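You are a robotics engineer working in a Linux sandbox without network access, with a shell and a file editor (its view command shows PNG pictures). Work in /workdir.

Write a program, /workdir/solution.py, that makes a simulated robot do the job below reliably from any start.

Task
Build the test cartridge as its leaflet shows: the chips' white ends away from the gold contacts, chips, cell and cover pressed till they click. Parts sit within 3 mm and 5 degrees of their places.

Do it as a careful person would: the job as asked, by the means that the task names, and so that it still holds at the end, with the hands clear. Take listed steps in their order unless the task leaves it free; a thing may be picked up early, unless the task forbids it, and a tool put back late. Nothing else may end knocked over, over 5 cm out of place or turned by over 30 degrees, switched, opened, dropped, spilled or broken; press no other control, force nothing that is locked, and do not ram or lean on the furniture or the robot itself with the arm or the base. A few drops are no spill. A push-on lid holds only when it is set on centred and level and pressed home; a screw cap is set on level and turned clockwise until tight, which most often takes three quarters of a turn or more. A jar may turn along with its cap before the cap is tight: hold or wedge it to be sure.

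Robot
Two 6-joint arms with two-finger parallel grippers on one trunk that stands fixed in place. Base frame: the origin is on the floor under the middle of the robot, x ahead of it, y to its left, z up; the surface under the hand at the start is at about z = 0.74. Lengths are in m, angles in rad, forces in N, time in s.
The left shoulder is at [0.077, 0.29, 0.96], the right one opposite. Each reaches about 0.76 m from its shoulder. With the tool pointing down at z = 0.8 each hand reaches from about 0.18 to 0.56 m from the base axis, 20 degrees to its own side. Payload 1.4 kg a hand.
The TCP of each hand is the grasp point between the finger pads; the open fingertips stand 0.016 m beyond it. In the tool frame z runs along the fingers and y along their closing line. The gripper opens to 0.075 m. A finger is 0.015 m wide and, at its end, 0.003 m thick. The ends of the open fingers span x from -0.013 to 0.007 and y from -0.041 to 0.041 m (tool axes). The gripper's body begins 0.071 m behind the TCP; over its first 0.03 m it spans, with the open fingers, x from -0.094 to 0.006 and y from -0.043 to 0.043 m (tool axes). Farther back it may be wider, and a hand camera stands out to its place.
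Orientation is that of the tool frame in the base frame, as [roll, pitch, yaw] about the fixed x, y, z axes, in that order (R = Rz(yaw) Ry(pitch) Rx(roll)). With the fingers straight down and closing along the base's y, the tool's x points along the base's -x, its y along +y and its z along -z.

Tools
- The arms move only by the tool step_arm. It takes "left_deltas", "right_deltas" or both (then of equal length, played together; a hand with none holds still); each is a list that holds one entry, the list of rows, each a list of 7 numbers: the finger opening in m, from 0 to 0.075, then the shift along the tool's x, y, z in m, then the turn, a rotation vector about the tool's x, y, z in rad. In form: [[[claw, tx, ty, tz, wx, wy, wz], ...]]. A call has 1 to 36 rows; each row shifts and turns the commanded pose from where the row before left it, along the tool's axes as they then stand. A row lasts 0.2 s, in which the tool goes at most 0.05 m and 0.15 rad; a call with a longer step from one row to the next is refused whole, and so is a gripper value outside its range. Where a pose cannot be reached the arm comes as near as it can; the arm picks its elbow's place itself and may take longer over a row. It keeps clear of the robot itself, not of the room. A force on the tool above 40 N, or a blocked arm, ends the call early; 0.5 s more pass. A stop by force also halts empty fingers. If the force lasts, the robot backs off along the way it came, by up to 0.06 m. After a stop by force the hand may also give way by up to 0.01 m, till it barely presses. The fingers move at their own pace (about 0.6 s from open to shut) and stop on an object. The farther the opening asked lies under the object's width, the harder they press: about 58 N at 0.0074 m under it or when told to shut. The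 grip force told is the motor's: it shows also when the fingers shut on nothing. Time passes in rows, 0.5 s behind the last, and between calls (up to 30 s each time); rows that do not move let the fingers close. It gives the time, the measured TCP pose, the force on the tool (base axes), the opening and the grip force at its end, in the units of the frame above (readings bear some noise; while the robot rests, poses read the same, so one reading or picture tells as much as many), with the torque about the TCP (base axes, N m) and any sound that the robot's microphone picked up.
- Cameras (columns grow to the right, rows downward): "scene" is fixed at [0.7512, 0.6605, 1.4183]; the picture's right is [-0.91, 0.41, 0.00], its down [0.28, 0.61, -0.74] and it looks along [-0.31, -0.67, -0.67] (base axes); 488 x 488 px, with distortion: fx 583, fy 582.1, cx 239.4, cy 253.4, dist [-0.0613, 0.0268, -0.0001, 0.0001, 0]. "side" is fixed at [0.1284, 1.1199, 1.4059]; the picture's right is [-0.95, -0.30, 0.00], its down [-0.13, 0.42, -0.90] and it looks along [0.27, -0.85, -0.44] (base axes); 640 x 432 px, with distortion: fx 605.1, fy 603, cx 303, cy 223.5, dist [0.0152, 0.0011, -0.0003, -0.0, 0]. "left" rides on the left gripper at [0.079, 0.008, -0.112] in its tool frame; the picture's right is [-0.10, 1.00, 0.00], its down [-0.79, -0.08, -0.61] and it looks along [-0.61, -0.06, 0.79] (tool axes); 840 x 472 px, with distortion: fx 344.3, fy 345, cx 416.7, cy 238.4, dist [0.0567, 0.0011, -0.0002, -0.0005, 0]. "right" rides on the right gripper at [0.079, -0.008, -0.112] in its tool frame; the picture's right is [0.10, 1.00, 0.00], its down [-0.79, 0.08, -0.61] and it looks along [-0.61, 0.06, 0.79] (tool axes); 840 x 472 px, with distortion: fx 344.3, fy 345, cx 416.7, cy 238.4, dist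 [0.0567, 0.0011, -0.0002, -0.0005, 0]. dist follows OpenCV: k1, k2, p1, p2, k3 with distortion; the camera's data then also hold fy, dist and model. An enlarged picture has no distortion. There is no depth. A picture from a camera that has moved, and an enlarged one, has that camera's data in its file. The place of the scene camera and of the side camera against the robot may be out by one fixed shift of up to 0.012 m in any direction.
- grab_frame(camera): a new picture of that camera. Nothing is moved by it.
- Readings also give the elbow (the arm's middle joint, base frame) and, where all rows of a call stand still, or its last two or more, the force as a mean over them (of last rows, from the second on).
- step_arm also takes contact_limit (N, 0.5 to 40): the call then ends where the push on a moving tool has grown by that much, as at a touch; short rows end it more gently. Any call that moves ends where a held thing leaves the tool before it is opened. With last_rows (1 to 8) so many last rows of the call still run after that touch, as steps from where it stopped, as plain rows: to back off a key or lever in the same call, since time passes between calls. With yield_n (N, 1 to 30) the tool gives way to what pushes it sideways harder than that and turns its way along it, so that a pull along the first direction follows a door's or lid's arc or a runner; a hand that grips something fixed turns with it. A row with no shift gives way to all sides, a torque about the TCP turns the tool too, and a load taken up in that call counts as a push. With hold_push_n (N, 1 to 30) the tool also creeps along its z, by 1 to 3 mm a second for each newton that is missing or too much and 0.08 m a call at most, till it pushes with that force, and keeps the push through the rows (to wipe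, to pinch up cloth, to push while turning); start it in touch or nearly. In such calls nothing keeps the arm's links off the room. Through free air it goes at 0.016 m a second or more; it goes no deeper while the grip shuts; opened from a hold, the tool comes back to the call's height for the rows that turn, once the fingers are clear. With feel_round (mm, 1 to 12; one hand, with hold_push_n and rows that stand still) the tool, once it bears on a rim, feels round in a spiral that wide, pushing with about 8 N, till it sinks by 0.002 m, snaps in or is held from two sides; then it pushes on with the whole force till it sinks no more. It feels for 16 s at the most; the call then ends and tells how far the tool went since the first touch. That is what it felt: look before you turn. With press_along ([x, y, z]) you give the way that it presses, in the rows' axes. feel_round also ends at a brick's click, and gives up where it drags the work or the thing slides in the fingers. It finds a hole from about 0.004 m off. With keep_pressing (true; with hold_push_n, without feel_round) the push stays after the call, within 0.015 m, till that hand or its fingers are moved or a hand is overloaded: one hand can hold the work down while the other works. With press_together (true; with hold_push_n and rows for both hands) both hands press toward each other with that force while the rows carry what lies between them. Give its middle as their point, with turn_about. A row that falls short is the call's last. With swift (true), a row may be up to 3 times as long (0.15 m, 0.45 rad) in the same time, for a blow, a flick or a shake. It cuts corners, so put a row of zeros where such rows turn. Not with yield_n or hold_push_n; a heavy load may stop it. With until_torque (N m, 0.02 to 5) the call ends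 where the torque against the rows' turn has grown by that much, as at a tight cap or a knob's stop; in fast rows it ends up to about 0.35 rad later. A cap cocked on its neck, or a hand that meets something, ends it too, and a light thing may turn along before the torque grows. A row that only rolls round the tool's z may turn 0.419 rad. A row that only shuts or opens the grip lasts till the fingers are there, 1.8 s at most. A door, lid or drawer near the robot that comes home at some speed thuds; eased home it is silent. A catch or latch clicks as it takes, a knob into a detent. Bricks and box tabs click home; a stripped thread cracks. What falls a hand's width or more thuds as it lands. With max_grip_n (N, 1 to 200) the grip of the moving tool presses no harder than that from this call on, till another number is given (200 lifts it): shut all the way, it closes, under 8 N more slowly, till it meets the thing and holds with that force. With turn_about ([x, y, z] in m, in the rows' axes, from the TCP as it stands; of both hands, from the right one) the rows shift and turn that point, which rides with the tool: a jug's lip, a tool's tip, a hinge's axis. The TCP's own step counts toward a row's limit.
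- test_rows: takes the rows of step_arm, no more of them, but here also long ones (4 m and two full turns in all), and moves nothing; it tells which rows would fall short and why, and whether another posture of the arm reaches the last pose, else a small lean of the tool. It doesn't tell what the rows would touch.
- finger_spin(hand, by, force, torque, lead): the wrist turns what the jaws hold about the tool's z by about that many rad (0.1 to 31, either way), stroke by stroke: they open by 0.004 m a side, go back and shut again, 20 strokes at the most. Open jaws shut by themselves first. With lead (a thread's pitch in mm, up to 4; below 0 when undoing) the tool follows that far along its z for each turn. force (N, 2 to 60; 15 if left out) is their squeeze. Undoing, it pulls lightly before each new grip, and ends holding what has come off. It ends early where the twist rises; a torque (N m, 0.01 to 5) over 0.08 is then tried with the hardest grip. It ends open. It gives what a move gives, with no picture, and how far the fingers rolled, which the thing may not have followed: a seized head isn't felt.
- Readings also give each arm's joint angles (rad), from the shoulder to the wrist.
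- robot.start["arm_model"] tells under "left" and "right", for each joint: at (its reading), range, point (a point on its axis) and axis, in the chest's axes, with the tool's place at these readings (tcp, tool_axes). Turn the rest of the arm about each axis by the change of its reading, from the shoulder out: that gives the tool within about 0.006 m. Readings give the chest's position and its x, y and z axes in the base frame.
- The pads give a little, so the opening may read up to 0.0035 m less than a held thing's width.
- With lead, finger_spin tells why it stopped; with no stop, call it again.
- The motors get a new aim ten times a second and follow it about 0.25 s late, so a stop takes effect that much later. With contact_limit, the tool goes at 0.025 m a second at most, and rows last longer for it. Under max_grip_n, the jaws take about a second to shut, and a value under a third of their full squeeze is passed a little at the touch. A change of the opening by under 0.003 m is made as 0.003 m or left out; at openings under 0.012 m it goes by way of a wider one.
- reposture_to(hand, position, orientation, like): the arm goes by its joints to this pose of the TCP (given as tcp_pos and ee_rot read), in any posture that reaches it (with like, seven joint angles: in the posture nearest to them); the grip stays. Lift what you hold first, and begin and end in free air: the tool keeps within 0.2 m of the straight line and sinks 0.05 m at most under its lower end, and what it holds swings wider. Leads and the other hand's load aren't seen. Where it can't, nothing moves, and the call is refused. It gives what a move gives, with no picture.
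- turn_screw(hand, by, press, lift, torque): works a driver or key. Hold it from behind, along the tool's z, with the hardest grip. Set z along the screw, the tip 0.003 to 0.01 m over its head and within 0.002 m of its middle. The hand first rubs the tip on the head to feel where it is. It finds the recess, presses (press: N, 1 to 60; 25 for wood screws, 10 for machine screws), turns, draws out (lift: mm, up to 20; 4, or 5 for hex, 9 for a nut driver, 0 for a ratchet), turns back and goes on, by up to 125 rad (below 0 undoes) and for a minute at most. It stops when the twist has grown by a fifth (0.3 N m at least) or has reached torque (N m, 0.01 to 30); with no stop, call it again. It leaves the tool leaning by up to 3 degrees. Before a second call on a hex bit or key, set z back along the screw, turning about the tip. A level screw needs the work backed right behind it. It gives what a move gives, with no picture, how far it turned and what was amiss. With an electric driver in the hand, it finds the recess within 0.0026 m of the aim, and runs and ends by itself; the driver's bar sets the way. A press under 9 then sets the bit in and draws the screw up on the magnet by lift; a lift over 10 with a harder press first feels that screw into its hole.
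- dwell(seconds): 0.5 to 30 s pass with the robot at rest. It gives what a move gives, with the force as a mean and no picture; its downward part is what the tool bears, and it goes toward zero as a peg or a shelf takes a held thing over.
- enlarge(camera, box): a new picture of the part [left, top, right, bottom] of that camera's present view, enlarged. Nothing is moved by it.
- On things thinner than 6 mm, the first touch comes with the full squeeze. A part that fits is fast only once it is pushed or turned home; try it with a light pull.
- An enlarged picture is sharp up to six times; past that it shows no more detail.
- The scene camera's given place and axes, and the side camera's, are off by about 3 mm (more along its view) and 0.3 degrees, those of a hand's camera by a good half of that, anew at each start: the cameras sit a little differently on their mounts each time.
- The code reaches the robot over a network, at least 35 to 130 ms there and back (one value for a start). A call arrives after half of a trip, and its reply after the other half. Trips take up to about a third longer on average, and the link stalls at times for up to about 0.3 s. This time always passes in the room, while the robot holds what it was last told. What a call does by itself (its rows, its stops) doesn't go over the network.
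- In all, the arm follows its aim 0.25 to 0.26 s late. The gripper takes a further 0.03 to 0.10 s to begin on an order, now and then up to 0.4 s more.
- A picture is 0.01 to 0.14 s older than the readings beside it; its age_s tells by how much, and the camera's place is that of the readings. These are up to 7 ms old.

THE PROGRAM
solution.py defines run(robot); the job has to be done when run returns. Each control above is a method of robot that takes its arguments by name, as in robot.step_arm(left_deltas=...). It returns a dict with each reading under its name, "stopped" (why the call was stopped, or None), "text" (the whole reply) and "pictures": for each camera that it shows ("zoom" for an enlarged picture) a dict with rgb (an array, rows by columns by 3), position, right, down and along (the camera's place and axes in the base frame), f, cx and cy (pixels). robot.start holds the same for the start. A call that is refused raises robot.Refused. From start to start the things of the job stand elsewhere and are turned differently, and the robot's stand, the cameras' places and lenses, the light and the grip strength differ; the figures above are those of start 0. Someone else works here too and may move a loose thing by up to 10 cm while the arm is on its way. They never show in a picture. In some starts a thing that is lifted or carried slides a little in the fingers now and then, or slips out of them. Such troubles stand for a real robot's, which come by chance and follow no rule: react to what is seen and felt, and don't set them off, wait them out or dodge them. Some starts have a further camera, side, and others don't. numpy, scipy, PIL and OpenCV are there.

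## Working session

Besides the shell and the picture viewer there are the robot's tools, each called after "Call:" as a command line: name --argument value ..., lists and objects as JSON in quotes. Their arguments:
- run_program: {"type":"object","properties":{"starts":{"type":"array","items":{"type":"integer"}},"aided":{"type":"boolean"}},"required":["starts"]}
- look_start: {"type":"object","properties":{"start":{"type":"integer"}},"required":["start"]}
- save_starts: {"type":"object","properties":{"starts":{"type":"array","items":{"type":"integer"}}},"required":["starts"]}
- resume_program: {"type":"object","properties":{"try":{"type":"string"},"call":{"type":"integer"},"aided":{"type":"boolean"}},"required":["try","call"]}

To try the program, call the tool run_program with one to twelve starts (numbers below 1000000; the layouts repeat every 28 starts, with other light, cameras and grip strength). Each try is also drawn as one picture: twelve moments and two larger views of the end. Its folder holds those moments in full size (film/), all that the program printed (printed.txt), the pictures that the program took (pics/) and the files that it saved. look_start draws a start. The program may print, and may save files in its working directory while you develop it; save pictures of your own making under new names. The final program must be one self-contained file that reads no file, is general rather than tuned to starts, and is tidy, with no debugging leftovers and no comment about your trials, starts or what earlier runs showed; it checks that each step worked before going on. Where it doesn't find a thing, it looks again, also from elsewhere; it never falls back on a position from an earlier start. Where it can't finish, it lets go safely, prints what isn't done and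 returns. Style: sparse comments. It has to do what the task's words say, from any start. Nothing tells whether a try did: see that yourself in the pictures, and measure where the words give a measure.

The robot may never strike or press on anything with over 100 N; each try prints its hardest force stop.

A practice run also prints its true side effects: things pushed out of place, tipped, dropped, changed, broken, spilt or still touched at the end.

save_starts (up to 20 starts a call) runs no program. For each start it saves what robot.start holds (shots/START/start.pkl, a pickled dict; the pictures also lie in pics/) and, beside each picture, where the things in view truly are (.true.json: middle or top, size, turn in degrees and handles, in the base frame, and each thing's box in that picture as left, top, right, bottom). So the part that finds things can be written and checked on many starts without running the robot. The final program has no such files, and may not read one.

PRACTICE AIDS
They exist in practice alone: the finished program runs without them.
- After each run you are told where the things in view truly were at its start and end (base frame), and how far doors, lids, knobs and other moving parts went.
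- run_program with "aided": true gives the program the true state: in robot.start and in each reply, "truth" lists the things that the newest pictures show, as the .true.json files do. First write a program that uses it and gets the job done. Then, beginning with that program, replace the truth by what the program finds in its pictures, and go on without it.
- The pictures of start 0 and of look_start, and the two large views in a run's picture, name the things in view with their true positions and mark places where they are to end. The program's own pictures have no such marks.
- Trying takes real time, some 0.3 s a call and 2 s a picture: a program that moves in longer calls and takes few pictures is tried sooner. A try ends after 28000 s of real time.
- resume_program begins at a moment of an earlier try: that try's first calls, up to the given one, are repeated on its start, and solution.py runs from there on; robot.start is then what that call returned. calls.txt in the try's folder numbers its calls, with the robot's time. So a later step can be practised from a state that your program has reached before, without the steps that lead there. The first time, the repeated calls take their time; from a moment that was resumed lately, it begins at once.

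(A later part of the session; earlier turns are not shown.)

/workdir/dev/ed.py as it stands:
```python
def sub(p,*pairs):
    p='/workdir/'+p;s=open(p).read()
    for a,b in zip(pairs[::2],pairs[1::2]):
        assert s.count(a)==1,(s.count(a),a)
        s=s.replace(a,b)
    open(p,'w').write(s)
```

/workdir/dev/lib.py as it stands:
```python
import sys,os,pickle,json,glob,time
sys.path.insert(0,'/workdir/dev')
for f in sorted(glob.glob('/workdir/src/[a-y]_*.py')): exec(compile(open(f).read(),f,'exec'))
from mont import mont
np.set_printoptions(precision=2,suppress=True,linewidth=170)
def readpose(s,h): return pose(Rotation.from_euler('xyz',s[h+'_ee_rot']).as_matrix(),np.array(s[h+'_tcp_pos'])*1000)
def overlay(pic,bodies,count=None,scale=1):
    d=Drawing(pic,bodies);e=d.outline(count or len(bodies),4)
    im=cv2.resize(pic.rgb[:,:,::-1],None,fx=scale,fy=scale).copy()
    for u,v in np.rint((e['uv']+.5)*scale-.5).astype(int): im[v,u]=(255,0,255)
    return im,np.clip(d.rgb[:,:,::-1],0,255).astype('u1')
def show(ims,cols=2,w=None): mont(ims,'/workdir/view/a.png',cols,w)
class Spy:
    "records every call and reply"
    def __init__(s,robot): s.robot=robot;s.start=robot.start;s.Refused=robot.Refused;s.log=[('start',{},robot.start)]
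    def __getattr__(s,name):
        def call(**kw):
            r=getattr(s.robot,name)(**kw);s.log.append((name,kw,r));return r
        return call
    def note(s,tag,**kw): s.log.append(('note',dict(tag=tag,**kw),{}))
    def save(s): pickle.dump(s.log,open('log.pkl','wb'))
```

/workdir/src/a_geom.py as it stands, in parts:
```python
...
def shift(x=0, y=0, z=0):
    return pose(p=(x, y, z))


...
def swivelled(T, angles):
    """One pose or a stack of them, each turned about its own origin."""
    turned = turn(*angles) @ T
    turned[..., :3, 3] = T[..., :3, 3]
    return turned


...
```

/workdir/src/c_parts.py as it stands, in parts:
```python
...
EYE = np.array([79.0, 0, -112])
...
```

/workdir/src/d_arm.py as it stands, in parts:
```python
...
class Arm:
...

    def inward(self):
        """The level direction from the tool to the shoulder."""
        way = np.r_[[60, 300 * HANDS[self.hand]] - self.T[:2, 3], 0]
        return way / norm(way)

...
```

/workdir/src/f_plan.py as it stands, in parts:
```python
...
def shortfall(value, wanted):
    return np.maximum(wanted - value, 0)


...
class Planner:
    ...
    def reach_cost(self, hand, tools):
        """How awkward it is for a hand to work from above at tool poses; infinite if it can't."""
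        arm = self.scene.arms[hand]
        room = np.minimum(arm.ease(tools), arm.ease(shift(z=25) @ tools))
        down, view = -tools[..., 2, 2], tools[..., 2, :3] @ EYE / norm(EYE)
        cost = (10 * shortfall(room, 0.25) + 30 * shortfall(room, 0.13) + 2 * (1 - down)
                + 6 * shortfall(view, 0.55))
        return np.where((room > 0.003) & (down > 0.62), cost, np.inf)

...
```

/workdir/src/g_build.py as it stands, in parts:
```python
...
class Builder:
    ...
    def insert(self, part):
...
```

```bash
cd /workdir && cat src/a_geom.py; cat runs/063*/printed.txt | head -60
```

```text
"""Builds the test cartridge: board, three big chips, logic chip, coin cell, cover.

Lengths are in mm inside this file. Every thing has a small polygon model; fitting these
models to the edges in the pictures tells where the things and the hands truly are.
"""
import contextlib
import itertools
import re

import cv2
import numpy as np
from scipy.spatial import cKDTree
from scipy.spatial.transform import Rotation

DEG = np.pi / 180
UP = np.array([0, 0, 1.0])
HANDS = {"left": 1, "right": -1}


# ---------------------------------------------------------------- poses

def pose(R=None, p=(0, 0, 0)):
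    T = np.eye(4)
    if R is not None:
        T[:3, :3] = R
    T[:3, 3] = p
    return T


def shift(x=0, y=0, z=0):
    return pose(p=(x, y, z))


def rot(v):
    return cv2.Rodrigues(np.asarray(v, float))[0]


def turn(x=0, y=0, z=0):
    return pose(rot(np.array([x, y, z]) * DEG))


def rotvec(T):
    return Rotation.from_matrix(T[:3, :3]).as_rotvec()


def inv(T):
    return pose(T[:3, :3].T, -T[:3, :3].T @ T[:3, 3])


def apply(T, P):
    return np.asarray(P, float) @ T[:3, :3].T + T[:3, 3]


def nudged(T, d):
    """T shifted by d[:3] and turned about its own origin by d[3:] degrees, in outer axes."""
    return pose(rot(np.asarray(d[3:]) * DEG) @ T[:3, :3], T[:3, 3] + d[:3])


def gap(A, B):
    """The nudge that takes A to B."""
    return np.r_[B[:3, 3] - A[:3, 3], rotvec(B @ inv(A)) / DEG]


def norm(v):
    return float(np.linalg.norm(v))


def heading(T):
    return np.arctan2(T[1, 0] - T[0, 1], T[0, 0] + T[1, 1]) / DEG


def tilt(T):
    return np.arccos(np.clip(T[2, 2], -1, 1)) / DEG


def levelled(T):
    return nudged(T, np.r_[0, 0, 0, np.cross(np.sign(T[2, 2]) * T[:3, 2], [0, 0, 1]) / DEG])


def swivelled(T, angles):
    """One pose or a stack of them, each turned about its own origin."""
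    turned = turn(*angles) @ T
    turned[..., :3, 3] = T[..., :3, 3]
    return turned


def tool_pose(p, yaw=0, lean=0):
    """Fingers down, closing level; a positive lean points them away from the hand's camera."""
    return shift(*p) @ turn(z=yaw) @ turn(y=180 - lean)


def between(A, B, step, angle, least=1):
    d = gap(A, B)
    n = max(least, int(np.ceil(max(norm(d[:3]) / step, norm(d[3:]) / angle))))
    return [nudged(A, d * k / n) for k in range(1, n + 1)]


# ---------------------------------------------------------------- boxes

def lattice(box, step):
    """Points through a box (x0, x1, y0, y1, z0, z1), its corners among them."""
    axes = [np.linspace(a, b, int(np.ceil((b - a) / step)) + 1) for a, b in np.reshape(box, (3, 2))]
    return np.array(list(itertools.product(*axes)))


def solids_at(T, boxes):
    return [(inv(T @ shift(*(b[::2] + b[1::2]) / 2)), (b[1::2] - b[::2]) / 2)
            for b in np.array(boxes, float)]


def clearance(clouds, solids):
    """How far each cloud of points stays from the solids. A gap in height counts 2.5 times."""
    P = np.moveaxis(clouds, -1, 0).reshape(3, -1).astype("f4")
    least = np.full(P.shape[1], 99, "f4")
    for T, half in solids:
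        T = T.astype("f4")
        x, y, z = np.abs(T[:3, :3] @ P + T[:3, 3:]) - half[:, None].astype("f4")
        least = np.minimum(least, np.maximum(np.maximum(x, y), 2.5 * z))
    return least.reshape(clouds.shape[:-1]).min(-1)


# ---------------------------------------------------------------- arm kinematics

JOINT_LOW = np.array([-2.583, -1.536, 0.035, -1.536, 0.035, -2.059])
JOINT_HIGH = np.array([3.019, 2.059, 3.054, 1.536, 3.107, 2.059])
JOINT_ZERO = np.array([0, 0, np.pi / 2, np.pi / 2, np.pi / 2, 0])
WRIST = np.array([-44, 0, -166.3, 1])  # in the tool's frame


def forward(hand, q):
    """The tool's pose, and a point and the axis of each joint."""
    s = HANDS[hand]
    points = np.array([[60, 0, 960], [80, 0, 960], [80, 0, 1224], [325, 0, 1284],
                       [325, 0, 1210], [325, 0, 1210]]) + [0, 300.0 * s, 0]
    axes = np.array([[0, 0, -s], [0, 1, 0], [0, 1, 0], [0, 1, 0], [s, 0, 0], [0, 0, s]], float)
    T, P, A = np.eye(4), [], []
    for p, a, angle in zip(points, axes, q - JOINT_ZERO):
        P.append(apply(T, p))
        A.append(T[:3, :3] @ a)
        R = rot(a * angle)
        T = T @ pose(R, p - R @ p)
    return T @ tool_pose((281, 300 * s, 1043.7)), np.array(P), np.array(A)


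def joints_for(hand, T):
    """Joint angles for one tool pose or a stack of them; NaN where it is out of reach."""
    s = HANDS[hand]
    x, y, z = T[..., :3, 0], T[..., :3, 1], T[..., :3, 2]
    w = T[..., :3, :] @ WRIST - [60, 300 * s, 960]
    swing = np.arctan2(w[..., 1], w[..., 0])
    across = np.stack([-np.sin(swing), np.cos(swing), 0 * swing], -1)
    pitch = np.arctan2(-z[..., 0] * np.cos(swing) - z[..., 1] * np.sin(swing), -z[..., 2])
    side = np.arcsin(np.clip((z * across).sum(-1), -1, 1))
    spin = np.arctan2(-(x * across).sum(-1), (y * across).sum(-1))
    out = np.hypot(w[..., 0], w[..., 1]) - 20 + 74 * np.sin(pitch)
    up = w[..., 2] + 74 * np.cos(pitch)
    upper, fore = 264, np.hypot(245, 60)
    c = (out ** 2 + up ** 2 - upper ** 2 - fore ** 2) / (2 * upper * fore)
    bend = np.arccos(np.where(np.abs(c) < 1, c, np.nan))
    q2 = np.arctan2(out, up) - np.arctan2(fore * np.sin(bend), upper + fore * np.cos(bend))
    q3 = bend + np.arctan2(60, 245)
    q4 = (pitch - q2 - q3) % (2 * np.pi) - np.pi
    return np.stack([-s * swing, q2, q3, q4, np.pi / 2 + s * side, s * spin], -1)


def ease(hand, T):
    """How far (rad) the arm stays from its joint limits and from being stretched out."""
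    q = joints_for(hand, T)
    room = np.minimum(q - JOINT_LOW, JOINT_HIGH - q).min(-1)
    bend = q[..., 2] - 0.5
    return np.nan_to_num(np.minimum(room, 1.2 * bend * np.abs(bend)), nan=-1)


every row is in reach
```

```bash
cd /workdir && grep -n "EYE\|CAMERA_ROOM\|^TIPS\|^TIP\b" src/*.py | head -30; ls runs/063*/; cat runs/063*/log.txt | head -80; ls /tmp/*.py | head -30
```

```text
src/c_parts.py:146:TIP = 15.5
src/c_parts.py:147:EYE = np.array([79.0, 0, -112])
src/c_parts.py:179:CAMERA_ROOM = lattice((45, 125, -45, 45, -150, -75), 40)
src/f_plan.py:18:    back = shift(*-(EYE + distance * np.array([-0.37, 0, 0.93])))
src/f_plan.py:37:        down, view = -tools[..., 2, 2], tools[..., 2, :3] @ EYE / norm(EYE)
src/f_plan.py:203:        busy = np.vstack([hand_points(holder.T, holder.width()), apply(holder.T, CAMERA_ROOM)])
src/f_plan.py:207:            P = np.vstack([hand_points(tools[k], 0), apply(tools[k], CAMERA_ROOM)])
calls.txt
film
film.png
log.txt
pics
printed.txt
solution.py
[  2] -80 770 0 0 | every row is in reach
[  2] -80 770 0 20 | left hand would fall short: row 16, 17, 18, 19, 20, 21, 22, 23, 24, 25, 26, 27, 28, 29, 30, 31, 32, 33, 34 (row 16: the arm would meet the robot's body; short by 0.007 m and 0.0 rad; no clear posture reaches the last pose from here; it does with the tool turned by [0.0, 0.262, 0.0] rad about the base axes)
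[  2] -80 770 -15 23 | left hand would fall short: row 16, 17, 18, 19, 20, 21, 22, 23, 24, 25, 26, 27, 28, 29, 30, 31, 32, 33, 34 (row 16: the arm would meet the robot's body; short by 0.006 m and 0.0 rad; no clear posture reaches the last pose from here; it does with the tool turned by [0.07, 0.244, 0.0] rad about the base axes)
[  2] -80 770 0 35 | left hand would fall short: row 13, 14, 15, 16, 17, 18, 19, 20, 21, 22, 23, 24, 25, 26, 27, 28, 29, 30, 31, 32, 33, 34 (row 13: the arm would meet the robot's body; short by 0.008 m and 0.0 rad; no clear posture reaches the last pose from here; it does with the tool turned by [0.0, 0.524, 0.0] rad about the base axes)
[  2] -80 770 45 20 | left hand would fall short: row 21, 22, 23, 24, 25, 26, 27, 28, 29, 30, 31, 32, 33, 34 (row 21: the arm would meet the robot's body; short by 0.003 m and 0.0 rad; no clear posture reaches the last pose from here; it does with the tool turned by [-0.192, 0.192, 0.0] rad about the base axes)
[  2] -80 770 -45 20 | left hand would fall short: row 24, 25, 26, 27, 28, 29, 30, 31, 32, 33, 34 (row 24: the arm would meet the robot's body; short by 0.005 m and 0.0 rad; no clear posture reaches the last pose from here; it does with the tool turned by [0.192, 0.192, 0.0] rad about the base axes)
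[  2] -80 770 -90 20 | every row is in reach
[  2] -80 770 90 20 | left hand would fall short: row 1, 2, 3, 4, 5, 6, 7, 8, 9, 10, 11, 12, 13, 14, 15, 16, 17, 18, 19, 20, 21, 22, 23, 24, 25, 26, 27, 28, 29, 30, 31, 32, 33, 34 (row 1: joint 6 at its end (1 is at the shoulder); short by 0.039 m and 0.384 rad; no clear posture reaches the last pose from here)
[  2] -80 770 0 -15 | left hand would fall short: row 1, 2, 3, 4, 5, 6, 7 (row 1: joint 4 at its end (1 is at the shoulder); short by 0.029 m and 0.07 rad; another posture of the arm reaches the last pose)
[  2] -80 795 0 0 | every row is in reach
[  2] -80 795 0 20 | every row is in reach
[  2] -80 795 -15 23 | left hand would fall short: row 20, 21, 22, 23, 24, 25, 26, 27, 28, 29, 30, 31, 32, 33, 34 (row 20: the arm would meet the robot's body; short by 0.008 m and 0.0 rad; no clear posture reaches the last pose from here; it does with the tool turned by [-0.122, 0.227, -0.07] rad about the base axes)
[  2] -80 795 0 35 | left hand would fall short: row 13, 14, 15, 16, 17, 18, 19, 20, 21, 22, 23, 24, 25, 26, 27, 28, 29, 30, 31, 32, 33, 34 (row 13: the arm would meet the robot's body; short by 0.008 m and 0.0 rad; no clear posture reaches the last pose from here; it does with the tool turned by [0.0, 0.262, 0.0] rad about the base axes)
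[  2] -80 795 45 20 | every row is in reach
[  2] -80 795 -45 20 | every row is in reach
[  2] -80 795 -90 20 | every row is in reach
[  2] -80 795 90 20 | left hand would fall short: row 1, 2, 3, 4, 5, 6, 7, 8, 9, 10, 11, 12, 13, 14, 15, 16, 17, 18, 19, 20, 21, 22, 23, 24, 25, 26, 27, 28, 29, 30, 31, 32, 33, 34 (row 1: joint 6 at its end (1 is at the shoulder); short by 0.037 m and 0.384 rad; no clear posture reaches the last pose from here)
[  2] -80 795 0 -15 | left hand would fall short: row 1, 2, 3, 4, 5, 6, 7, 8 (row 1: joint 4 at its end (1 is at the shoulder); short by 0.03 m and 0.087 rad; another posture of the arm reaches the last pose)
[  2] 20 770 0 0 | every row is in reach
[  2] 20 770 0 20 | left hand would fall short: row 16, 17, 18, 19, 20, 21, 22, 23, 24, 25, 26, 27, 28, 29, 30, 31, 32, 33, 34 (row 16: the arm would meet the robot's body; short by 0.007 m and 0.0 rad; no clear posture reaches the last pose from here; it does with the tool turned by [0.0, 0.262, 0.0] rad about the base axes)
[  2] 20 770 -15 23 | left hand would fall short: row 16, 17, 18, 19, 20, 21, 22, 23, 24, 25, 26, 27, 28, 29, 30, 31, 32, 33, 34 (row 16: the arm would meet the robot's body; short by 0.006 m and 0.0 rad; no clear posture reaches the last pose from here; it does with the tool turned by [0.07, 0.244, 0.0] rad about the base axes)
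[  2] 20 770 0 35 | left hand would fall short: row 12, 13, 14, 15, 16, 17, 18, 19, 20, 21, 22, 23, 24, 25, 26, 27, 28, 29, 30, 31, 32, 33, 34 (row 12: the arm would meet the robot's body; short by 0.003 m and 0.0 rad; no clear posture reaches the last pose from here; it does with the tool turned by [0.0, 0.524, 0.0] rad about the base axes)
[  2] 20 770 45 20 | left hand would fall short: row 21, 22, 23, 24, 25, 26, 27, 28, 29, 30, 31, 32, 33, 34 (row 21: the arm would meet the robot's body; short by 0.003 m and 0.0 rad; no clear posture reaches the last pose from here; it does with the tool turned by [-0.192, 0.192, 0.0] rad about the base axes)
[  2] 20 770 -45 20 | left hand would fall short: row 24, 25, 26, 27, 28, 29, 30, 31, 32, 33, 34 (row 24: the arm would meet the robot's body; short by 0.005 m and 0.0 rad; no clear posture reaches the last pose from here; it does with the tool turned by [0.192, 0.192, 0.0] rad about the base axes)
[  2] 20 770 -90 20 | every row is in reach
[  2] 20 770 90 20 | left hand would fall short: row 1, 2, 3, 4, 5, 6, 7, 8, 9, 10, 11, 12, 13, 14, 15, 16, 17, 18, 19, 20, 21, 22, 23, 24, 25, 26, 27, 28, 29, 30, 31, 32, 33, 34 (row 1: joint 6 at its end (1 is at the shoulder); short by 0.016 m and 0.262 rad; no clear posture reaches the last pose from here)
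[  2] 20 770 0 -15 | every row is in reach
[  2] 20 795 0 0 | every row is in reach
[  2] 20 795 0 20 | every row is in reach
[  2] 20 795 -15 23 | left hand would fall short: row 20, 21, 22, 23, 24, 25, 26, 27, 28, 29, 30, 31, 32, 33, 34 (row 20: the arm would meet the robot's body; short by 0.007 m and 0.0 rad; no clear posture reaches the last pose from here; it does with the tool turned by [-0.122, 0.227, -0.07] rad about the base axes)
[  2] 20 795 0 35 | left hand would fall short: row 12, 13, 14, 15, 16, 17, 18, 19, 20, 21, 22, 23, 24, 25, 26, 27, 28, 29, 30, 31, 32, 33, 34 (row 12: the arm would meet the robot's body; short by 0.003 m and 0.0 rad; no clear posture reaches the last pose from here; it does with the tool turned by [0.0, 0.262, 0.0] rad about the base axes)
[  2] 20 795 45 20 | every row is in reach
[  2] 20 795 -45 20 | every row is in reach
[  2] 20 795 -90 20 | every row is in reach
[  2] 20 795 90 20 | left hand would fall short: row 1, 2, 3, 4, 5, 6, 7, 8, 9, 10, 11, 12, 13, 14, 15, 16, 17, 18, 19, 20, 21, 22, 23, 24, 25, 26, 27, 28, 29, 30, 31, 32, 33, 34 (row 1: joint 6 at its end (1 is at the shoulder); short by 0.012 m and 0.262 rad; no clear posture reaches the last pose from here)
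[  2] 20 795 0 -15 | every row is in reach
[  2] 150 770 0 0 | every row is in reach
[  2] 150 770 0 20 | left hand would fall short: row 16, 17, 18, 19, 20, 21, 22, 23, 24, 25, 26, 27, 28, 29, 30, 31, 32, 33, 34 (row 16: the arm would meet the robot's body; short by 0.007 m and 0.0 rad; no clear posture reaches the last pose from here; it does with the tool turned by [0.0, 0.262, 0.0] rad about the base axes)
[  2] 150 770 -15 23 | left hand would fall short: row 16, 17, 18, 19, 20, 21, 22, 23, 24, 25, 26, 27, 28, 29, 30, 31, 32, 33, 34 (row 16: the arm would meet the robot's body; short by 0.006 m and 0.0 rad; no clear posture reaches the last pose from here; it does with the tool turned by [0.07, 0.244, 0.0] rad about the base axes)
[  2] 150 770 0 35 | left hand would fall short: row 12, 13, 14, 15, 16, 17, 18, 19, 20, 21, 22, 23, 24, 25, 26, 27, 28, 29, 30, 31, 32, 33, 34 (row 12: the arm would meet the robot's body; short by 0.003 m and 0.0 rad; no clear posture reaches the last pose from here; it does with the tool turned by [0.0, 0.524, 0.0] rad about the base axes)
[  2] 150 770 45 20 | left hand would fall short: row 21, 22, 23, 24, 25, 26, 27, 28, 29, 30, 31, 32, 33, 34 (row 21: the arm would meet the robot's body; short by 0.003 m and 0.0 rad; no clear posture reaches the last pose from here; it does with the tool turned by [-0.192, 0.192, 0.0] rad about the base axes)
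[  2] 150 770 -45 20 | left hand would fall short: row 24, 25, 26, 27, 28, 29, 30, 31, 32, 33, 34 (row 24: the arm would meet the robot's body; short by 0.006 m and 0.0 rad; no clear posture reaches the last pose from here; it does with the tool turned by [0.192, 0.192, 0.0] rad about the base axes)
[  2] 150 770 -90 20 | every row is in reach
[  2] 150 770 90 20 | left hand would fall short: row 2, 3, 4, 5, 6, 7, 8, 9, 10, 11, 12, 13, 14, 15, 16, 17, 18, 19, 20, 21, 22, 23, 24, 25, 26, 27, 28, 29, 30, 31, 32, 33, 34 (row 2: joint 6 at its end (1 is at the shoulder); short by 0.005 m and 0.035 rad; no clear posture reaches the last pose from here)
[  2] 150 770 0 -15 | every row is in reach
[  2] 150 795 0 0 | every row is in reach
[  2] 150 795 0 20 | every row is in reach
[  2] 150 795 -15 23 | left hand would fall short: row 20, 21, 22, 23, 24, 25, 26, 27, 28, 29, 30, 31, 32, 33, 34 (row 20: the arm would meet the robot's body; short by 0.007 m and 0.0 rad; no clear posture reaches the last pose from here; it does with the tool turned by [-0.122, 0.227, -0.07] rad about the base axes)
[  2] 150 795 0 35 | left hand would fall short: row 12, 13, 14, 15, 16, 17, 18, 19, 20, 21, 22, 23, 24, 25, 26, 27, 28, 29, 30, 31, 32, 33, 34 (row 12: the arm would meet the robot's body; short by 0.003 m and 0.0 rad; no clear posture reaches the last pose from here; it does with the tool turned by [0.0, 0.262, 0.0] rad about the base axes)
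[  2] 150 795 45 20 | left hand would fall short: row 34 (row 34: the arm would meet the robot's body; short by 0.003 m and 0.0 rad; no clear posture reaches the last pose from here; it does with the tool turned by [-0.192, 0.192, 0.0] rad about the base axes)
[  2] 150 795 -45 20 | left hand would fall short: row 34 (row 34: the arm would meet the robot's body; short by 0.003 m and 0.0 rad; no clear posture reaches the last pose from here; it does with the tool turned by [0.0, 0.262, -0.07] rad about the base axes)
[  2] 150 795 -90 20 | every row is in reach
[  2] 150 795 90 20 | left hand would fall short: row 2, 3, 4, 5, 6, 7, 8, 9, 10, 11, 12, 13, 14, 15, 16, 17, 18, 19, 20, 21, 22, 23, 24, 25, 26, 27, 28, 29, 30, 31, 32, 33, 34 (row 2: joint 6 at its end (1 is at the shoulder); short by 0.005 m and 0.035 rad; no clear posture reaches the last pose from here)
[  2] 150 795 0 -15 | every row is in reach
[  2] 300 770 0 0 | every row is in reach
[  2] 300 770 0 20 | left hand would fall short: row 16, 17, 18, 19, 20, 21, 22, 23, 24, 25, 26, 27, 28, 29, 30, 31, 32, 33, 34 (row 16: the arm would meet the robot's body; short by 0.007 m and 0.0 rad; no clear posture reaches the last pose from here; it does with the tool turned by [-0.349, 0.367, -0.122] rad about the base axes)
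[  2] 300 770 -15 23 | left hand would fall short: row 16, 17, 18, 19, 20, 21, 22, 23, 24, 25, 26, 27, 28, 29, 30, 31, 32, 33, 34 (row 16: the arm would meet the robot's body; short by 0.005 m and 0.0 rad; no clear posture reaches the last pose from here; it does with the tool turned by [-0.227, 0.454, -0.14] rad about the base axes)
[  2] 300 770 0 35 | left hand would fall short: row 12, 13, 14, 15, 16, 17, 18, 19, 20, 21, 22, 23, 24, 25, 26, 27, 28, 29, 30, 31, 32, 33, 34 (row 12: the arm would meet the robot's body; short by 0.004 m and 0.0 rad; no clear posture reaches the last pose from here)
[  2] 300 770 45 20 | left hand would fall short: row 21, 22, 23, 24, 25, 26, 27, 28, 29, 30, 31, 32, 33, 34 (row 21: the arm would meet the robot's body; short by 0.004 m and 0.0 rad; no clear posture reaches the last pose from here; it does with the tool turned by [-0.192, 0.192, 0.0] rad about the base axes)
[  2] 300 770 -45 20 | left hand would fall short: row 24, 25, 26, 27, 28, 29, 30, 31, 32, 33, 34 (row 24: the arm would meet the robot's body; short by 0.006 m and 0.0 rad; no clear posture reaches the last pose from here; it does with the tool turned by [0.192, 0.192, 0.0] rad about the base axes)
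[  2] 300 770 -90 20 | every row is in reach
[  2] 300 770 90 20 | every row is in reach
[  2] 300 770 0 -15 | every row is in reach
[  2] 300 795 0 0 | left hand would fall short: row 34 (row 34: the arm would meet the robot's body; short by 0.006 m and 0.0 rad; no clear posture reaches the last pose from here; it does with the tool turned by [-0.262, 0.0, 0.0] rad about the base axes)
[  2] 300 795 0 20 | left hand would fall short: row 28, 29, 30, 31, 32, 33, 34 (row 28: the arm would meet the robot's body; short by 0.006 m and 0.0 rad; no clear posture reaches the last pose from here; it does with the tool turned by [-0.349, 0.367, -0.122] rad about the base axes)
[  2] 300 795 -15 23 | left hand would fall short: row 19, 20, 21, 22, 23, 24, 25, 26, 27, 28, 29, 30, 31, 32, 33, 34 (row 19: the arm would meet the robot's body; short by 0.003 m and 0.0 rad; no clear posture reaches the last pose from here; it does with the tool turned by [-0.227, 0.454, -0.14] rad about the base axes)
[  2] 300 795 0 35 | left hand would fall short: row 12, 13, 14, 15, 16, 17, 18, 19, 20, 21, 22, 23, 24, 25, 26, 27, 28, 29, 30, 31, 32, 33, 34 (row 12: the arm would meet the robot's body; short by 0.004 m and 0.0 rad; no clear posture reaches the last pose from here)
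[  2] 300 795 45 20 | left hand would fall short: row 34 (row 34: the arm would meet the robot's body; short by 0.003 m and 0.0 rad; no clear posture reaches the last pose from here; it does with the tool turned by [-0.192, 0.192, 0.0] rad about the base axes)
[  2] 300 795 -45 20 | left hand would fall short: row 34 (row 34: the arm would meet the robot's body; short by 0.003 m and 0.0 rad; no clear posture reaches the last pose from here; it does with the tool turned by [0.0, 0.262, -0.07] rad about the base axes)
[  2] 300 795 -90 20 | every row is in reach
[  2] 300 795 90 20 | every row is in reach
[  2] 300 795 0 -15 | every row is in reach
/tmp/c1.py
/tmp/c10.py
/tmp/c11.py
/tmp/c12.py
/tmp/c13.py
/tmp/c2.py
/tmp/c3.py
/tmp/c4.py
/tmp/c5.py
/tmp/c6.py
/tmp/c7.py
/tmp/c8.py
/tmp/c9.py
/tmp/e.py
/tmp/e1.py
/tmp/e2.py
/tmp/e3.py
/tmp/e4.py
/tmp/e5.py
/tmp/mk.py
/tmp/q.py
/tmp/t.py
/tmp/t1.py
/tmp/t10.py
/tmp/t2.py
/tmp/t3.py
/tmp/t4.py
/tmp/t5.py
/tmp/t6.py
/tmp/t7.py
```

```bash
cd /workdir && grep -n "Trouble\|keeps clear\|out of reach\|itself" runs/062_start150/log.txt | head -40; grep -c . runs/062_start150/log.txt; cat dev/dbg.py | head -120
```

```text
75:[222] Trouble: the hand does not come to its place
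83:[261] Trouble: the hand does not come to its place
94:[285] Trouble: the picture chip could not be gripped where it lay
136:[408] Trouble: the cover is not where it was
160


# ======== development tail: tracing
import time as _time, pickle as _pickle, traceback as _tb
np.set_printoptions(precision=1, suppress=True, linewidth=200)
_S = dict(calls=0, k=0, t0=_time.time(), depth=0, b=None)
_print = print
def _p(*a): _print(f"[{_S['calls']:3d}]" + '  ' * _S['depth'], *a, file=open('log.txt', 'a'))
def print(*a): _p(*a); _print(f"[{_S['calls']}]", *a)
def _overlay(pic, bodies):
    d = Drawing(pic, bodies); e = d.outline(len(bodies), 4); im = pic.rgb[:, :, ::-1].copy()
    for u, v in np.rint(e['uv']).astype(int): im[v, u] = (255, 0, 255)
    return im
def _snap(pic, tag, extra=()):
    sc = _S['b'].scene; im = _overlay(pic, sc.bodies() + list(extra))
    cv2.putText(im, f"{_S['calls']} {tag}", (5, 22), 0, .7, (255, 0, 255), 2)
    _S['k'] += 1; cv2.imwrite(f"o{_S['calls']:03d}_{_S['k'] % 10}.jpg", im)
def _dump(tag, **kw):
    _pickle.dump({k: (dict(v.__dict__, rgb=cv2.imencode('.jpg', v.rgb[:, :, ::-1], [1, 95])[1]) if isinstance(v, Picture) else v) for k, v in kw.items()}, open(f"d{_S['calls']:03d}_{tag}.pkl", 'wb'))
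def _state():
    sc = _S['b'].scene
    return dict(kit=sc.kit, fastened=[k.name for k in sc.fastened], parts=[(p.kind.name, p.T, p.built, p.arm and p.arm.hand) for p in sc.parts], arms={h: (a.T, a.width()) for h, a in sc.arms.items()})
def _wrap(cls, name):
    def deco(f):
        old = getattr(cls, name)
        setattr(cls, name, lambda self, *a, **k: f(old, self, *a, **k))
    return deco
def _desc(T): return f"{T[:3,3]} yaw {heading(T) if T[2,2]>0 else np.arctan2(-T[0,1],T[1,1])/DEG:.0f} tilt {tilt(T):.0f}"
@_wrap(Link, 'call')
def _(old, self, control, **kw):
    t = _time.time(); r = old(self, control, **kw); _S['calls'] += 1; _S[control] = _S.get(control, 0) + _time.time() - t
    for l in r['text'].split('\n'):
        if l.startswith('heard'): _p('***', l)
        elif control in ('step_arm', 'reposture_to') and not re.match(r'((left|right)_(tcp_pos|ee_rot|wrist_force|ft_torque|gripper_width|grip_force|joint angles|elbow|mean force)|chest \w+|time_s|\w+ joints allow a turn.*): [-\[\]\d., e]*$', l): _p('TEXT', l[:330])
    if control == 'reposture_to': _p('RESTATE')
    if r.get('stopped'): _p('STOP', r['stopped'][:90])
    return r
@_wrap(Builder, '__init__')
def _(old, self, robot): _S['b'] = self; old(self, robot)
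@_wrap(Arm, 'calibrate')
def _(old, self):
    m = self.mount; old(self); _p('mount', self.hand, self.mount[:3, 3] - m[:3, 3])
@_wrap(Scene, 'find_kit')
def _(old, self, pic=None):
    old(self, pic); _p('kit', None if self.kit is None else _desc(self.kit) + ' %.1f' % heading(self.kit))
_fit = fit_pose
def fit_pose(*a, **k):
    _S['fit'] = _fit(*a, **k); _S['fits'] = _S.get('fits', [])[-3:] + [_S['fit']]; return _S['fit']
@_wrap(Scene, 'look')
def _(old, self, arm, focus=None, on_board=False, slack=0):
    T = arm.T; _S['fits'] = []; pic = old(self, arm, focus, on_board, slack); f = max(_S['fits'], key=lambda f: f.score * f.sure(.4)) if slack else _S['fit']; d = gap(T, arm.T); _S['look'] = f; _S['pic'] = _S['wide'] = pic
    if focus is None and (not f.sure(.6) or norm(d[:3]) > 4 or slack and norm(d[:3]) > 1.5) or f.points > 25 and not f.sure(.5) or norm(d[:3]) > 4 and focus is not None:
        _p('look' + ' again' * bool(slack), arm.hand, 'wide' if focus is None else 'zoom', d, '%.2f' % f.score, f.points); _snap(pic, 'look')
    return pic
@_wrap(Scene, 'fit')
def _(old, self, *a):
    _S['pfit'] = old(self, *a); return _S['pfit']
@_wrap(Scene, 'find')
def _(old, self, part, pic, spread, turning):
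    T = part.T; st = _state(); f = old(self, part, pic, spread, turning); ok = f.sure(); _S['pic'] = pic
    if not f.sure(.62) or norm(gap(T, f.T)[:3]) > 4 or norm(gap(T, f.T)[3:]) > 6:
        _p('find', part.kind.name, ok, gap(T, f.T), '%.2f' % f.score, f.points); _snap(pic, 'find', [(part.kind.shape, part.T)])
    _dump('find', pic=pic, state=st, name=part.kind.name, T=T, spread=spread, turning=turning, result=(f.T, f.score, f.points))
    return f
@_wrap(Scene, 'read')
def _(old, self, part, pic, spread, turning):
    T, k = part.T, part.kind; _dump('read', pic=pic, state=_state(), name=k.name, T=T, spread=spread, turning=turning); ok = old(self, part, pic, spread, turning)
    if not ok or k is not part.kind or norm(gap(T, part.T)) > 5: _p('read', ok, k.name, '->', part.kind.name, gap(T, part.T)); _snap(pic, 'read')
    return ok
@_wrap(Scene, 'identify')
def _(old, self, pic, kinds, spot):
    t = _time.time(); st = _state(); ok = old(self, pic, kinds, spot)
    _p('identify', kinds[0].name, spot, ok, '(%.1fs)' % (_time.time() - t)); _snap(pic, 'identify')
    _dump('ident', pic=pic, state=st, kinds=[k.name for k in kinds], spot=spot)
    return ok
@_wrap(Scene, 'add')
def _(old, self, part): old(self, part); _p('FOUND', part.kind.name, _desc(part.T))
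@_wrap(Scene, 'search')
def _(old, self, arm, kinds, patience):
    _p('search', arm.hand, _desc(arm.T)); old(self, arm, kinds, patience); _S['pic'] = _S['wide']; _snap(_S['pic'], 'searched')
    _dump('wide', pic=_S['pic'], state=_state())
@_wrap(Builder, 'home')
def _(old, self, arm, now, target, marks, back, tolerance, observe):
    log = []
    def obs():
        observe(); log.append(gap(target(), now()))
    try: return old(self, arm, now, target, marks, back, tolerance, obs)
    finally:
        _p('home', len(log), ' '.join(str(g[:3]) for g in log[:-1]), log[-1] if log else '', 'look %.2f' % _S['look'].score); _snap(_S['pic'], 'home')
@_wrap(Builder, 'misfit')
def _(old, self, part):
    m = old(self, part)
    if m[0] < 8 and m != _S.get('m'): _p('misfit', np.array(m), gap(self.scene.seat(part.kind), part.T)); _snap(_S['pic'], 'misfit')
    _S['m'] = m
    return m
@_wrap(Builder, 'close_on')
def _(old, self, arm, part, G, width, back):
    _p('close', arm.hand, 'w', width, _desc(part.T @ G))
    try: old(self, arm, part, G, width, back)
    finally: _p('gripped %.1f' % arm.width(), gap(part.T @ G, arm.T)); _snap(_S['pic'], 'gripped')
@_wrap(Builder, 'shut')
def _(old, self, arm, width, back):
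    log, grip = [], arm.grip
    def g(*a, **k):
        r = grip(*a, **k); log.append('%.1f@%.1f' % (arm.width(), arm.T[2, 3])); return r
    arm.grip = g
    try: return old(self, arm, width, back)
    finally:
        del arm.grip
        if len(log) > 1: _p('SHUT', *log)
@_wrap(Builder, 'bear_down')
def _(old, self, arm, part, force):
    log, push = [], arm.push
    def p(*a, **k):
        r = push(*a, **k); log.append(str(np.array(arm.reading('wrist_force')).round())); return r
    arm.push = p; f0 = np.array(arm.reading('wrist_force')).round(); T0 = arm.T
    try: old(self, arm, part, force); ok = part.clicked
    finally: del arm.push
    _p('bear', ok, f0, *log, 'grip %.0f' % arm.reading('grip_force'), _desc(T0))
@_wrap(Builder, 'pull_free')
```

```bash
cd /workdir && sed -n 60,100p runs/062_start150/log.txt | cut -c1-260; sed -n 140,260p src/c_parts.py; cat dev/off.py | head -60
```

```text
[152]   gripped 35.6 [-0.2  0.6 -0.2  0.   0.1 -0.3]
[154] HAND_OVER big chip [395.2  99.  763.2] yaw 91 tilt 180 t=202 real=372
[159]   look right wide [-5.2 -7.1  4.8 -1.1 -2.  -1.1] 0.78 212
[161]   look again right wide [-5.  -2.7  1.8 -0.   0.2 -0.6] 0.79 222
[164]   read True big chip -> picture chip [-0.9 -5.6 -1.1  0.   0.7 -1.5]
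[164]   close right w 15.8 [310.2 -71.8 859.6] yaw 77 tilt 106
[166]   find picture chip True [ 3.   3.2 -1.5  1.6 -0.5  0.9] 0.96 264
[168]   home 2 [-5.2 -3.7  3.5] [ 0.6 -0.5  0.2  0.2 -0.  -0.1] look 0.78
[171]   gripped 13.5 [-0.1  0.2 -0.7 -0.   0.1  0.2]
[175] LAY_DOWN picture chip [318.2 -46.2 859. ] yaw 80 tilt 100 t=239 real=429
[184] PICK picture chip [317.2 -45.8 742. ] yaw -15 tilt 1 t=251 real=448
[187]   look left wide [ 0.3  3.3 -3.1  0.6  0.2 -0.3] 0.85 641
[190]   close left w 15.8 [315.5 -45.6 763.2] yaw -15 tilt 160
[222]   home 16 [2.5 2.4 7.5] [2.1 1.4 7.7] [0.3 0.4 9.5] [ 0.1 -0.   9. ] [ 0.2 -0.3  9.7] [0.2 0.5 9.3] [ 0.2 -0.3  9.4] [ 0.3 -0.5  9.4] [-0.3 -0.6  9.3] [-0.3 -0.2  8.7] [ 0.1 -0.4  8.4] [-0.   0.6  7.9] [ 0.4 -0.1  9.8] [ 0.2 -0.1  9.3] [-0.8 -0.3  9.4] [
[222]   gripped 25.6 [-0.2 -0.2 16.1 -0.2 -0.  -0.1]
[222] Trouble: the hand does not come to its place
[222] RECOVER t=304 real=509
[225]   RESTATE
[226] kit [533.8  23.4 751. ] yaw -0 tilt 0 -0.0
[226] PICK picture chip [316.4 -47.6 741.4] yaw -15 tilt 0 t=312 real=519
[229]   close left w 15.8 [315.4 -46.  763.3] yaw -15 tilt 160
[261]   home 16 [1.9 2.1 7.8] [1.  0.9 8.2] [0.2 0.9 8.9] [ 0.7 -0.3  8.9] [-0.   0.2  8.9] [0.3 0.3 8.7] [-0.1  0.1  9.7] [-0.5  0.2  9. ] [-0.   0.1  8.7] [-0.6  0.1  8.9] [0.3 0.1 8.2] [0.3 0.2 8.5] [0.2 0.3 8.8] [0.2 0.2 8.5] [-0.1  0.1  8.8] [-0.3  0.2  7
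[261]   gripped 25.6 [-0.3  0.2 15.   0.1  0.2 -0.1]
[261] Trouble: the hand does not come to its place
[261] RECOVER t=357 real=581
[264]   RESTATE
[265] kit [533.4  23.3 751. ] yaw -0 tilt 0 -0.0
[265] ORIENT t=365 real=587
[267]   look right wide [ 6.  10.   2.3  1.8 -2.2 -0.7] 0.84 888
[272]   look left wide [10.5 19.1 -8.8  3.3  4.7 -0.7] 0.85 892
[274] PICK picture chip [316.7 -48.4 741.6] yaw -15 tilt 0 t=382 real=602
[274]   DISLODGE picture chip [316.7 -48.4 741.6] yaw -15 tilt 0 t=382 real=602
[276]     look left wide [ 8.2 10.   4.3  0.3  2.   0.7] 0.90 713
[283]     home 2 [-0.8  2.4  3.4] [-0.6  0.7  1.4  0.1  0.5 -0. ] look 0.91
[285] Trouble: the picture chip could not be gripped where it lay
[285] RECOVER t=397 real=620
[288] kit [533.8  23.5 751. ] yaw -0 tilt 0 -0.1
[289] search right [297.  -46.3 903.3] yaw 0 tilt 175
[291] find picture chip False [ 1.9 -0.2 -1.4  0.8 -0.5 -9.4] 0.31 101
[292] FOUND picture chip [334.8 -41.5 740.4] yaw -25 tilt 1
[292] identify picture chip [331.3 -40.5 740. ] True (1.1s)


# ---------------------------------------------------------------- the gripper

FINGER = np.array([(-94, 6.5, 32, -66), (-32.1, 6.5, 12.5, -25), (-26.6, 6, 7.66, -12.4),
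                   (-5.9, 6.15, 2.75, 14.55)])  # sections: x from, x to, thickness, z
TIP = 15.5
EYE = np.array([79.0, 0, -112])


def finger_shape(d, weight):
    s = Shape()
    sections = [rect(x0, x1, 0, d * thick, z) for x0, x1, thick, z in FINGER]
    s.walls(sections[0], sections[1], BLACK, 0)
    s.walls(sections[1], sections[2], BLACK, weight)
    s.loft(sections[2], sections[3], BLACK, weight)
    return s.done()


def palm_shape():
    s = Shape()
    s.box(-94, 8, -70, 70, -101, -62, BLACK, 0)
    return s.done()


def finger_points():
    points = []
    for z in (TIP, 14, 12, 9.5, 6.5, 3, -1, -6, -12, -19, -27, -38, -52, -66):
        x0, x1, thick = (np.interp(z, FINGER[:, 3], FINGER[:, k]) for k in range(3))
        points += itertools.product(np.linspace(x0, x1, 7), (0, thick), [z])
    return np.array(points)


PALM = palm_shape()
FINGERS = {(d, weight): finger_shape(d, weight) for d in SIDES for weight in (0, 1)}
HAND_POINTS = np.vstack([finger_points(), finger_points() * [1, -1, 1],
                         lattice((-94, 8, -45, 45, -101, -66), 35),
                         lattice((62, 96, -22, 22, -128, -96), 22),
                         lattice((-80, 10, -45, 45, -210, -130), 45)])
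CAMERA_ROOM = lattice((45, 125, -45, 45, -150, -75), 40)
HAND_SPREAD = np.zeros_like(HAND_POINTS)
HAND_SPREAD[:2 * len(finger_points()), 1] = np.repeat([0.5, -0.5], len(finger_points()))


def finger_bodies(T, width, weight=0):
    return [(FINGERS[d, weight], T @ shift(y=d * width / 2)) for d in SIDES]


def hand_points(tools, widths):
    """Points all over the gripper, for one tool pose and opening or for stacks of them."""
    P = HAND_POINTS + np.multiply.outer(widths, HAND_SPREAD)
    return P @ np.swapaxes(tools[..., :3, :3], -1, -2) + tools[..., None, :3, 3]


def pad_pose(lean, band):
    """The leaning tool whose lowest band of pad is centred over the origin and just reaches it."""
    x, z = np.meshgrid(np.arange(-27, 6.3, 0.25), np.arange(TIP, -12, -0.25))
    on_pad = x >= np.interp(z, FINGER[:, 3], FINGER[:, 0])
    T = tool_pose((0, 0, 0), 0, lean)
    P = apply(T, np.c_[x[on_pad], 0 * x[on_pad], z[on_pad]])
    low = P[:, 2].min()
    return shift(-P[P[:, 2] < low + band, 0].mean(), 0, -low) @ T


PADS, TIPS = ([pad_pose(lean, band) for lean in range(-35, 46, 5)] for band in (3.5, 0.3))


# ---------------------------------------------------------------- kinds of parts

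UPRIGHT, UPSIDE_DOWN = [(0, 0)], [(180, 0)]
LEANING = [(25, 0), (-25, 0), (0, 20), (0, -20), (100, 0), (-100, 0)]
LEANING_OVER = [(155, 0), (180, 20), (115, 0), (90, 0)]


class Kind:
    """A sort of part.

    boxes    the room it takes
    jaws     its pinches
    seat     its place, in the part that it goes on
    hover    the height over that place at which it is clear
    proud    how high it stays until it is pressed
    presses  how the fingers may stand on it for that, each (yaw, opening)
    rests    the rolls and pitches that it may lie in, likely ones first
    homes    its places in the kit
    guises   other ways it may look
    """

    DEPTHS = ((4.4, 0), (1.7, 0.4), (0.8, 1), (0, 2))

    def __init__(self, name, shape, boxes, jaws, on, seat, hover, proud=0.0, presses=(),
                 rests=(UPRIGHT, UPSIDE_DOWN), homes=(), guises=()):
        self.name, self.shape, self.boxes, self.on, self.seat = name, shape, boxes, on, seat
        self.hover, self.proud, self.presses = hover, proud, presses
        self.rests, self.homes, self.guises = rests, homes, guises
        low, high = np.min(boxes, 0)[::2], np.max(boxes, 0)[1::2]
        self.bounds = np.c_[low, high].ravel()
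        self.corners = lattice(self.bounds, 1000)
        self.feet = self.corners[self.corners[:, 2] == 0]
        self.middle, self.radius, self.top = (low + high) / 2, norm(high - low) / 2, high[2]
        tools = [(turn(y=side) @ turn(z=flip) @ shift(z=-depth) @ pad, shallow)
                 for side in (0, 90, 180, 270) for flip in (0, 180)
                 for depth, shallow in self.DEPTHS for pad in PADS]
        grips = [(before @ tool, after @ tool, width, cost + shallow)
                 for before, after, width, cost in jaws for tool, shallow in tools]
        self.grips, self.holds, self.widths, self.costs = map(np.array, zip(*grips))


def pinch(middle, yaw, width, cost=0, skew=0, roll=0):
    """Two faces to hold. Fingers that come askew, to reach farther, turn the part as they shut."""
    before, after = (shift(*middle) @ turn(z=angle) @ turn(x=roll) for angle in (yaw + skew, yaw))
    skew, roll = abs(skew), abs(roll)
    return before, after, width + skew / 4 + roll / 10, cost + skew / 6 + roll / 3


def big_chip(name, label, y, rests):
    jaws = [pinch((0, 0, 7.6), 90, 36.5),
            *[pinch((x, 0, 7.6), 0, 15.8, abs(x) / 8) for x in (0, 8, -8)]]
    return Kind(name, chip_shape(label, 18.25, 7.14, 7.62, 14), [(-18.25, 18.25, -7.9, 7.9, 0, 10)],
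                jaws, BOARD, shift(4, y, 1.9), 7.5, 3.4, [(90, 22)], rests)

"offline: a Builder restored from a saved state"
from lib import *
exec(open('/workdir/dev/dbg.py').read().split('_DUMP = False')[0].split('@_wrap(Link')[0])
src=open('/workdir/dev/dbg.py').read()
exec(src[src.index('_KINDS ='):src.index('def _trace')])
def desc(G):
    lean=np.arcsin(np.clip(G[2,0],-1,1))/DEG
    return 'yaw%4d lean%4d'%(np.arctan2(-G[0,1],G[1,1])/DEG,-lean)
def restore(folder,call): return _restore(None,folder,call)
np.set_printoptions(precision=2,suppress=True,linewidth=170)
def load(path):
    d=pickle.load(open(path,'rb'));p=Picture.__new__(Picture);p.__dict__.update(d['pic']);d['pic']=p
    if p.rgb.ndim<3: p.rgb=cv2.imdecode(p.rgb,1)[:,:,::-1].copy()
    return d
def scene_of(d):
    st=d['state'];S=Scene.__new__(Scene);S.kit=st['kit'];S.fastened=[_KINDS[n] for n in st.get('fastened',[])];S.doubtful=[];S.lost={};S.parts=[];S.arms={}
    for h,(T,w) in st['arms'].items():
        a=Arm.__new__(Arm);a.hand=h;a.T=T;a.width=lambda w=w:w;S.arms[h]=a
    for n,T,b,h in st['parts']:
        p=Part(_KINDS[n],T);p.built=b;p.put(T,h and S.arms[h]);S.parts.append(p)
    part=min([p for p in S.parts if p.kind.name==d['name']] or [Part(_KINDS[d['name']],d['T'])],key=lambda p:norm(gap(p.T,d['T']))) if 'name' in d else None
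    return S,part
def others_of(st,but=None):
    B=[(KIT,st['kit'])]+[(_KINDS[n].shape,T) for n,T,b,h in st['parts'] if n!=but]
    for T,w in st['arms'].values(): B+=finger_bodies(T,w)+[(PALM,T)]
    return B
def refit(d,shape=None,T=None,spread=2,turning=4):
    k=_KINDS[d['name']];m=shift(*k.middle);T=d['T'] if T is None else T
    f=fit_pose([d['pic']],[(shape or k.shape,inv(m))],T@m,variance(spread,spread,turning,turning),others_of(d['state'],d['name']),[r for r in (12,6,3) if r<=2.5*spread]+[1.5,.8,.5]);f.T=f.T@inv(m);return f
__all__=[k for k in list(globals()) if not k.startswith('__')]
```

```bash
cd /workdir && cat > /tmp/e.py <<'E'
import sys; sys.path.insert(0,'dev')
from ed import sub
sub('src/d_arm.py', '''    def inward(self):''', '''    def headroom(self, T):
        """How far the hand's camera stays from the robot's base, by the robot's own reckoning."""
        eye = swivelled(shift(*-self.drift[:3]) @ T, -self.drift[3:])[..., :3, :] @ np.r_[EYE, 1]
        return np.maximum(eye[..., 0] - 190, eye[..., 2] - 873)

    def inward(self):''')
sub('src/f_plan.py', '''                + 6 * shortfall(view, 0.55))
        return np.where((room > 0.003)''', '''                + 6 * shortfall(view, 0.55) + 0.4 * shortfall(arm.headroom(tools), 12))
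        return np.where((room > 0.003)''')
E
python /tmp/e.py && ./build.sh && sed -n 120,220p dev/dbg.py | cut -c1-240; ls runs/062_start150/*.pkl | grep -v "_find\|_read\|_wide\|_ident" | head -40
```

```text
2444 solution.py
@_wrap(Builder, 'pull_free')
def _(old, self, part):
    arms = self.arms.values()
    for a in arms:
        def p(*x, a=a, push=a.push, **k):
            r = push(*x, **k); _p(a.hand, np.array(a.reading('wrist_force')).round(), a.read()[:3, 3]); return r
        a.push = p
    try: old(self, part)
    finally:
        for a in arms: del a.push
_KINDS = {k.name: k for k in sum(STEPS, []) + [UNREAD_CHIP]}
def _save():
    b = _S['b']; sc = b.scene
    if _S.get('saved') == _S['calls']: return
    _S['saved'] = _S['calls']
    if not _S.get('start'): _S['start'] = 1; _pickle.dump(b.link.robot.start if not _S.get('resumed') else _S['resumed'], open('start.pkl', 'wb'))
    _pickle.dump(dict(kit=sc.kit, fastened=[k.name for k in sc.fastened], parked=[a.hand for a in b.parked], readings={k: v for k, v in b.link.readings.items() if k != 'pictures'},
        parts=[(p.kind.name, p.lying, p.built, p.arm and p.arm.hand, p.held) for p in sc.parts],
        arms={h: dict(T=a.T, aim=a.aim, claw=a.claw, mount=a.mount, drift=a.drift, err=dict(a.error.__dict__)) for h, a in sc.arms.items()}), open(f"s{_S['calls']:03d}.pkl", 'wb'))
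def _restore(robot, folder, call):
    class R:
        start = _pickle.load(open(f'/workdir/runs/{folder}/start.pkl', 'rb'))
        def __getattr__(s, n): return getattr(robot, n)
    _S['resumed'] = R.start; b = Builder(R()); st = _pickle.load(open(f'/workdir/runs/{folder}/s{call:03d}.pkl', 'rb')); sc = b.scene
    b.link.readings.update(st['readings']); sc.kit = st['kit']; sc.fastened = [_KINDS[n] for n in st.get('fastened', [])]; b.parked = {b.arms[h] for h in st['parked']}; _S['calls'] = call
    for h, d in st['arms'].items():
        a = b.arms[h]; a.error.__dict__.update(d.pop('err')); a.__dict__.update(d); a.drift = np.r_[a.drift, 0, 0, 0][:6]
    for name, T, built, h, held in st['parts']:
        p = Part(_KINDS[name], T); p.built, p.arm, p.held = built, h and b.arms[h], held
        (sc.fastened.append(p.kind) if built and p.kind.presses else sc.parts.append(p))
    return b
def _trace(name):
    @_wrap(Builder, name)
    def _(old, self, *a, **k):
        _save(); part = a[0] if a and isinstance(a[0], Part) else None
        _p(name.upper(), *([part.kind.name, _desc(part.T)] if part else []), 't=%.0f real=%.0f' % (self.link.readings['time_s'], _time.time() - _S['t0'])); _S['depth'] += 1
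        try: return old(self, *a, **k)
        finally:
            _S['depth'] -= 1
for _n in ('orient', 'inspect', 'dislodge', 'pull_free', 'pick', 'lay_down', 'hand_over', 'insert', 'press', 'recover', 'set_aside'): _trace(_n)
_DUMP = False
_run = run
def run(robot):
    try: _run(robot)
    finally: _p('real %.0f' % (_time.time() - _S['t0']), {k: round(_S.get(k, 0)) for k in ('step_arm', 'enlarge', 'grab_frame')}, 'cpu %.0f' % _time.process_time())
runs/062_start150/s005.pkl
runs/062_start150/s025.pkl
runs/062_start150/s041.pkl
runs/062_start150/s055.pkl
runs/062_start150/s069.pkl
runs/062_start150/s091.pkl
runs/062_start150/s103.pkl
runs/062_start150/s112.pkl
runs/062_start150/s124.pkl
runs/062_start150/s142.pkl
runs/062_start150/s154.pkl
runs/062_start150/s175.pkl
runs/062_start150/s184.pkl
runs/062_start150/s222.pkl
runs/062_start150/s226.pkl
runs/062_start150/s261.pkl
runs/062_start150/s265.pkl
runs/062_start150/s274.pkl
runs/062_start150/s285.pkl
runs/062_start150/s292.pkl
runs/062_start150/s303.pkl
runs/062_start150/s334.pkl
runs/062_start150/s348.pkl
runs/062_start150/s372.pkl
runs/062_start150/s382.pkl
runs/062_start150/s403.pkl
runs/062_start150/s408.pkl
runs/062_start150/s416.pkl
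runs/062_start150/s428.pkl
runs/062_start150/s447.pkl
runs/062_start150/s467.pkl
runs/062_start150/start.pkl
```

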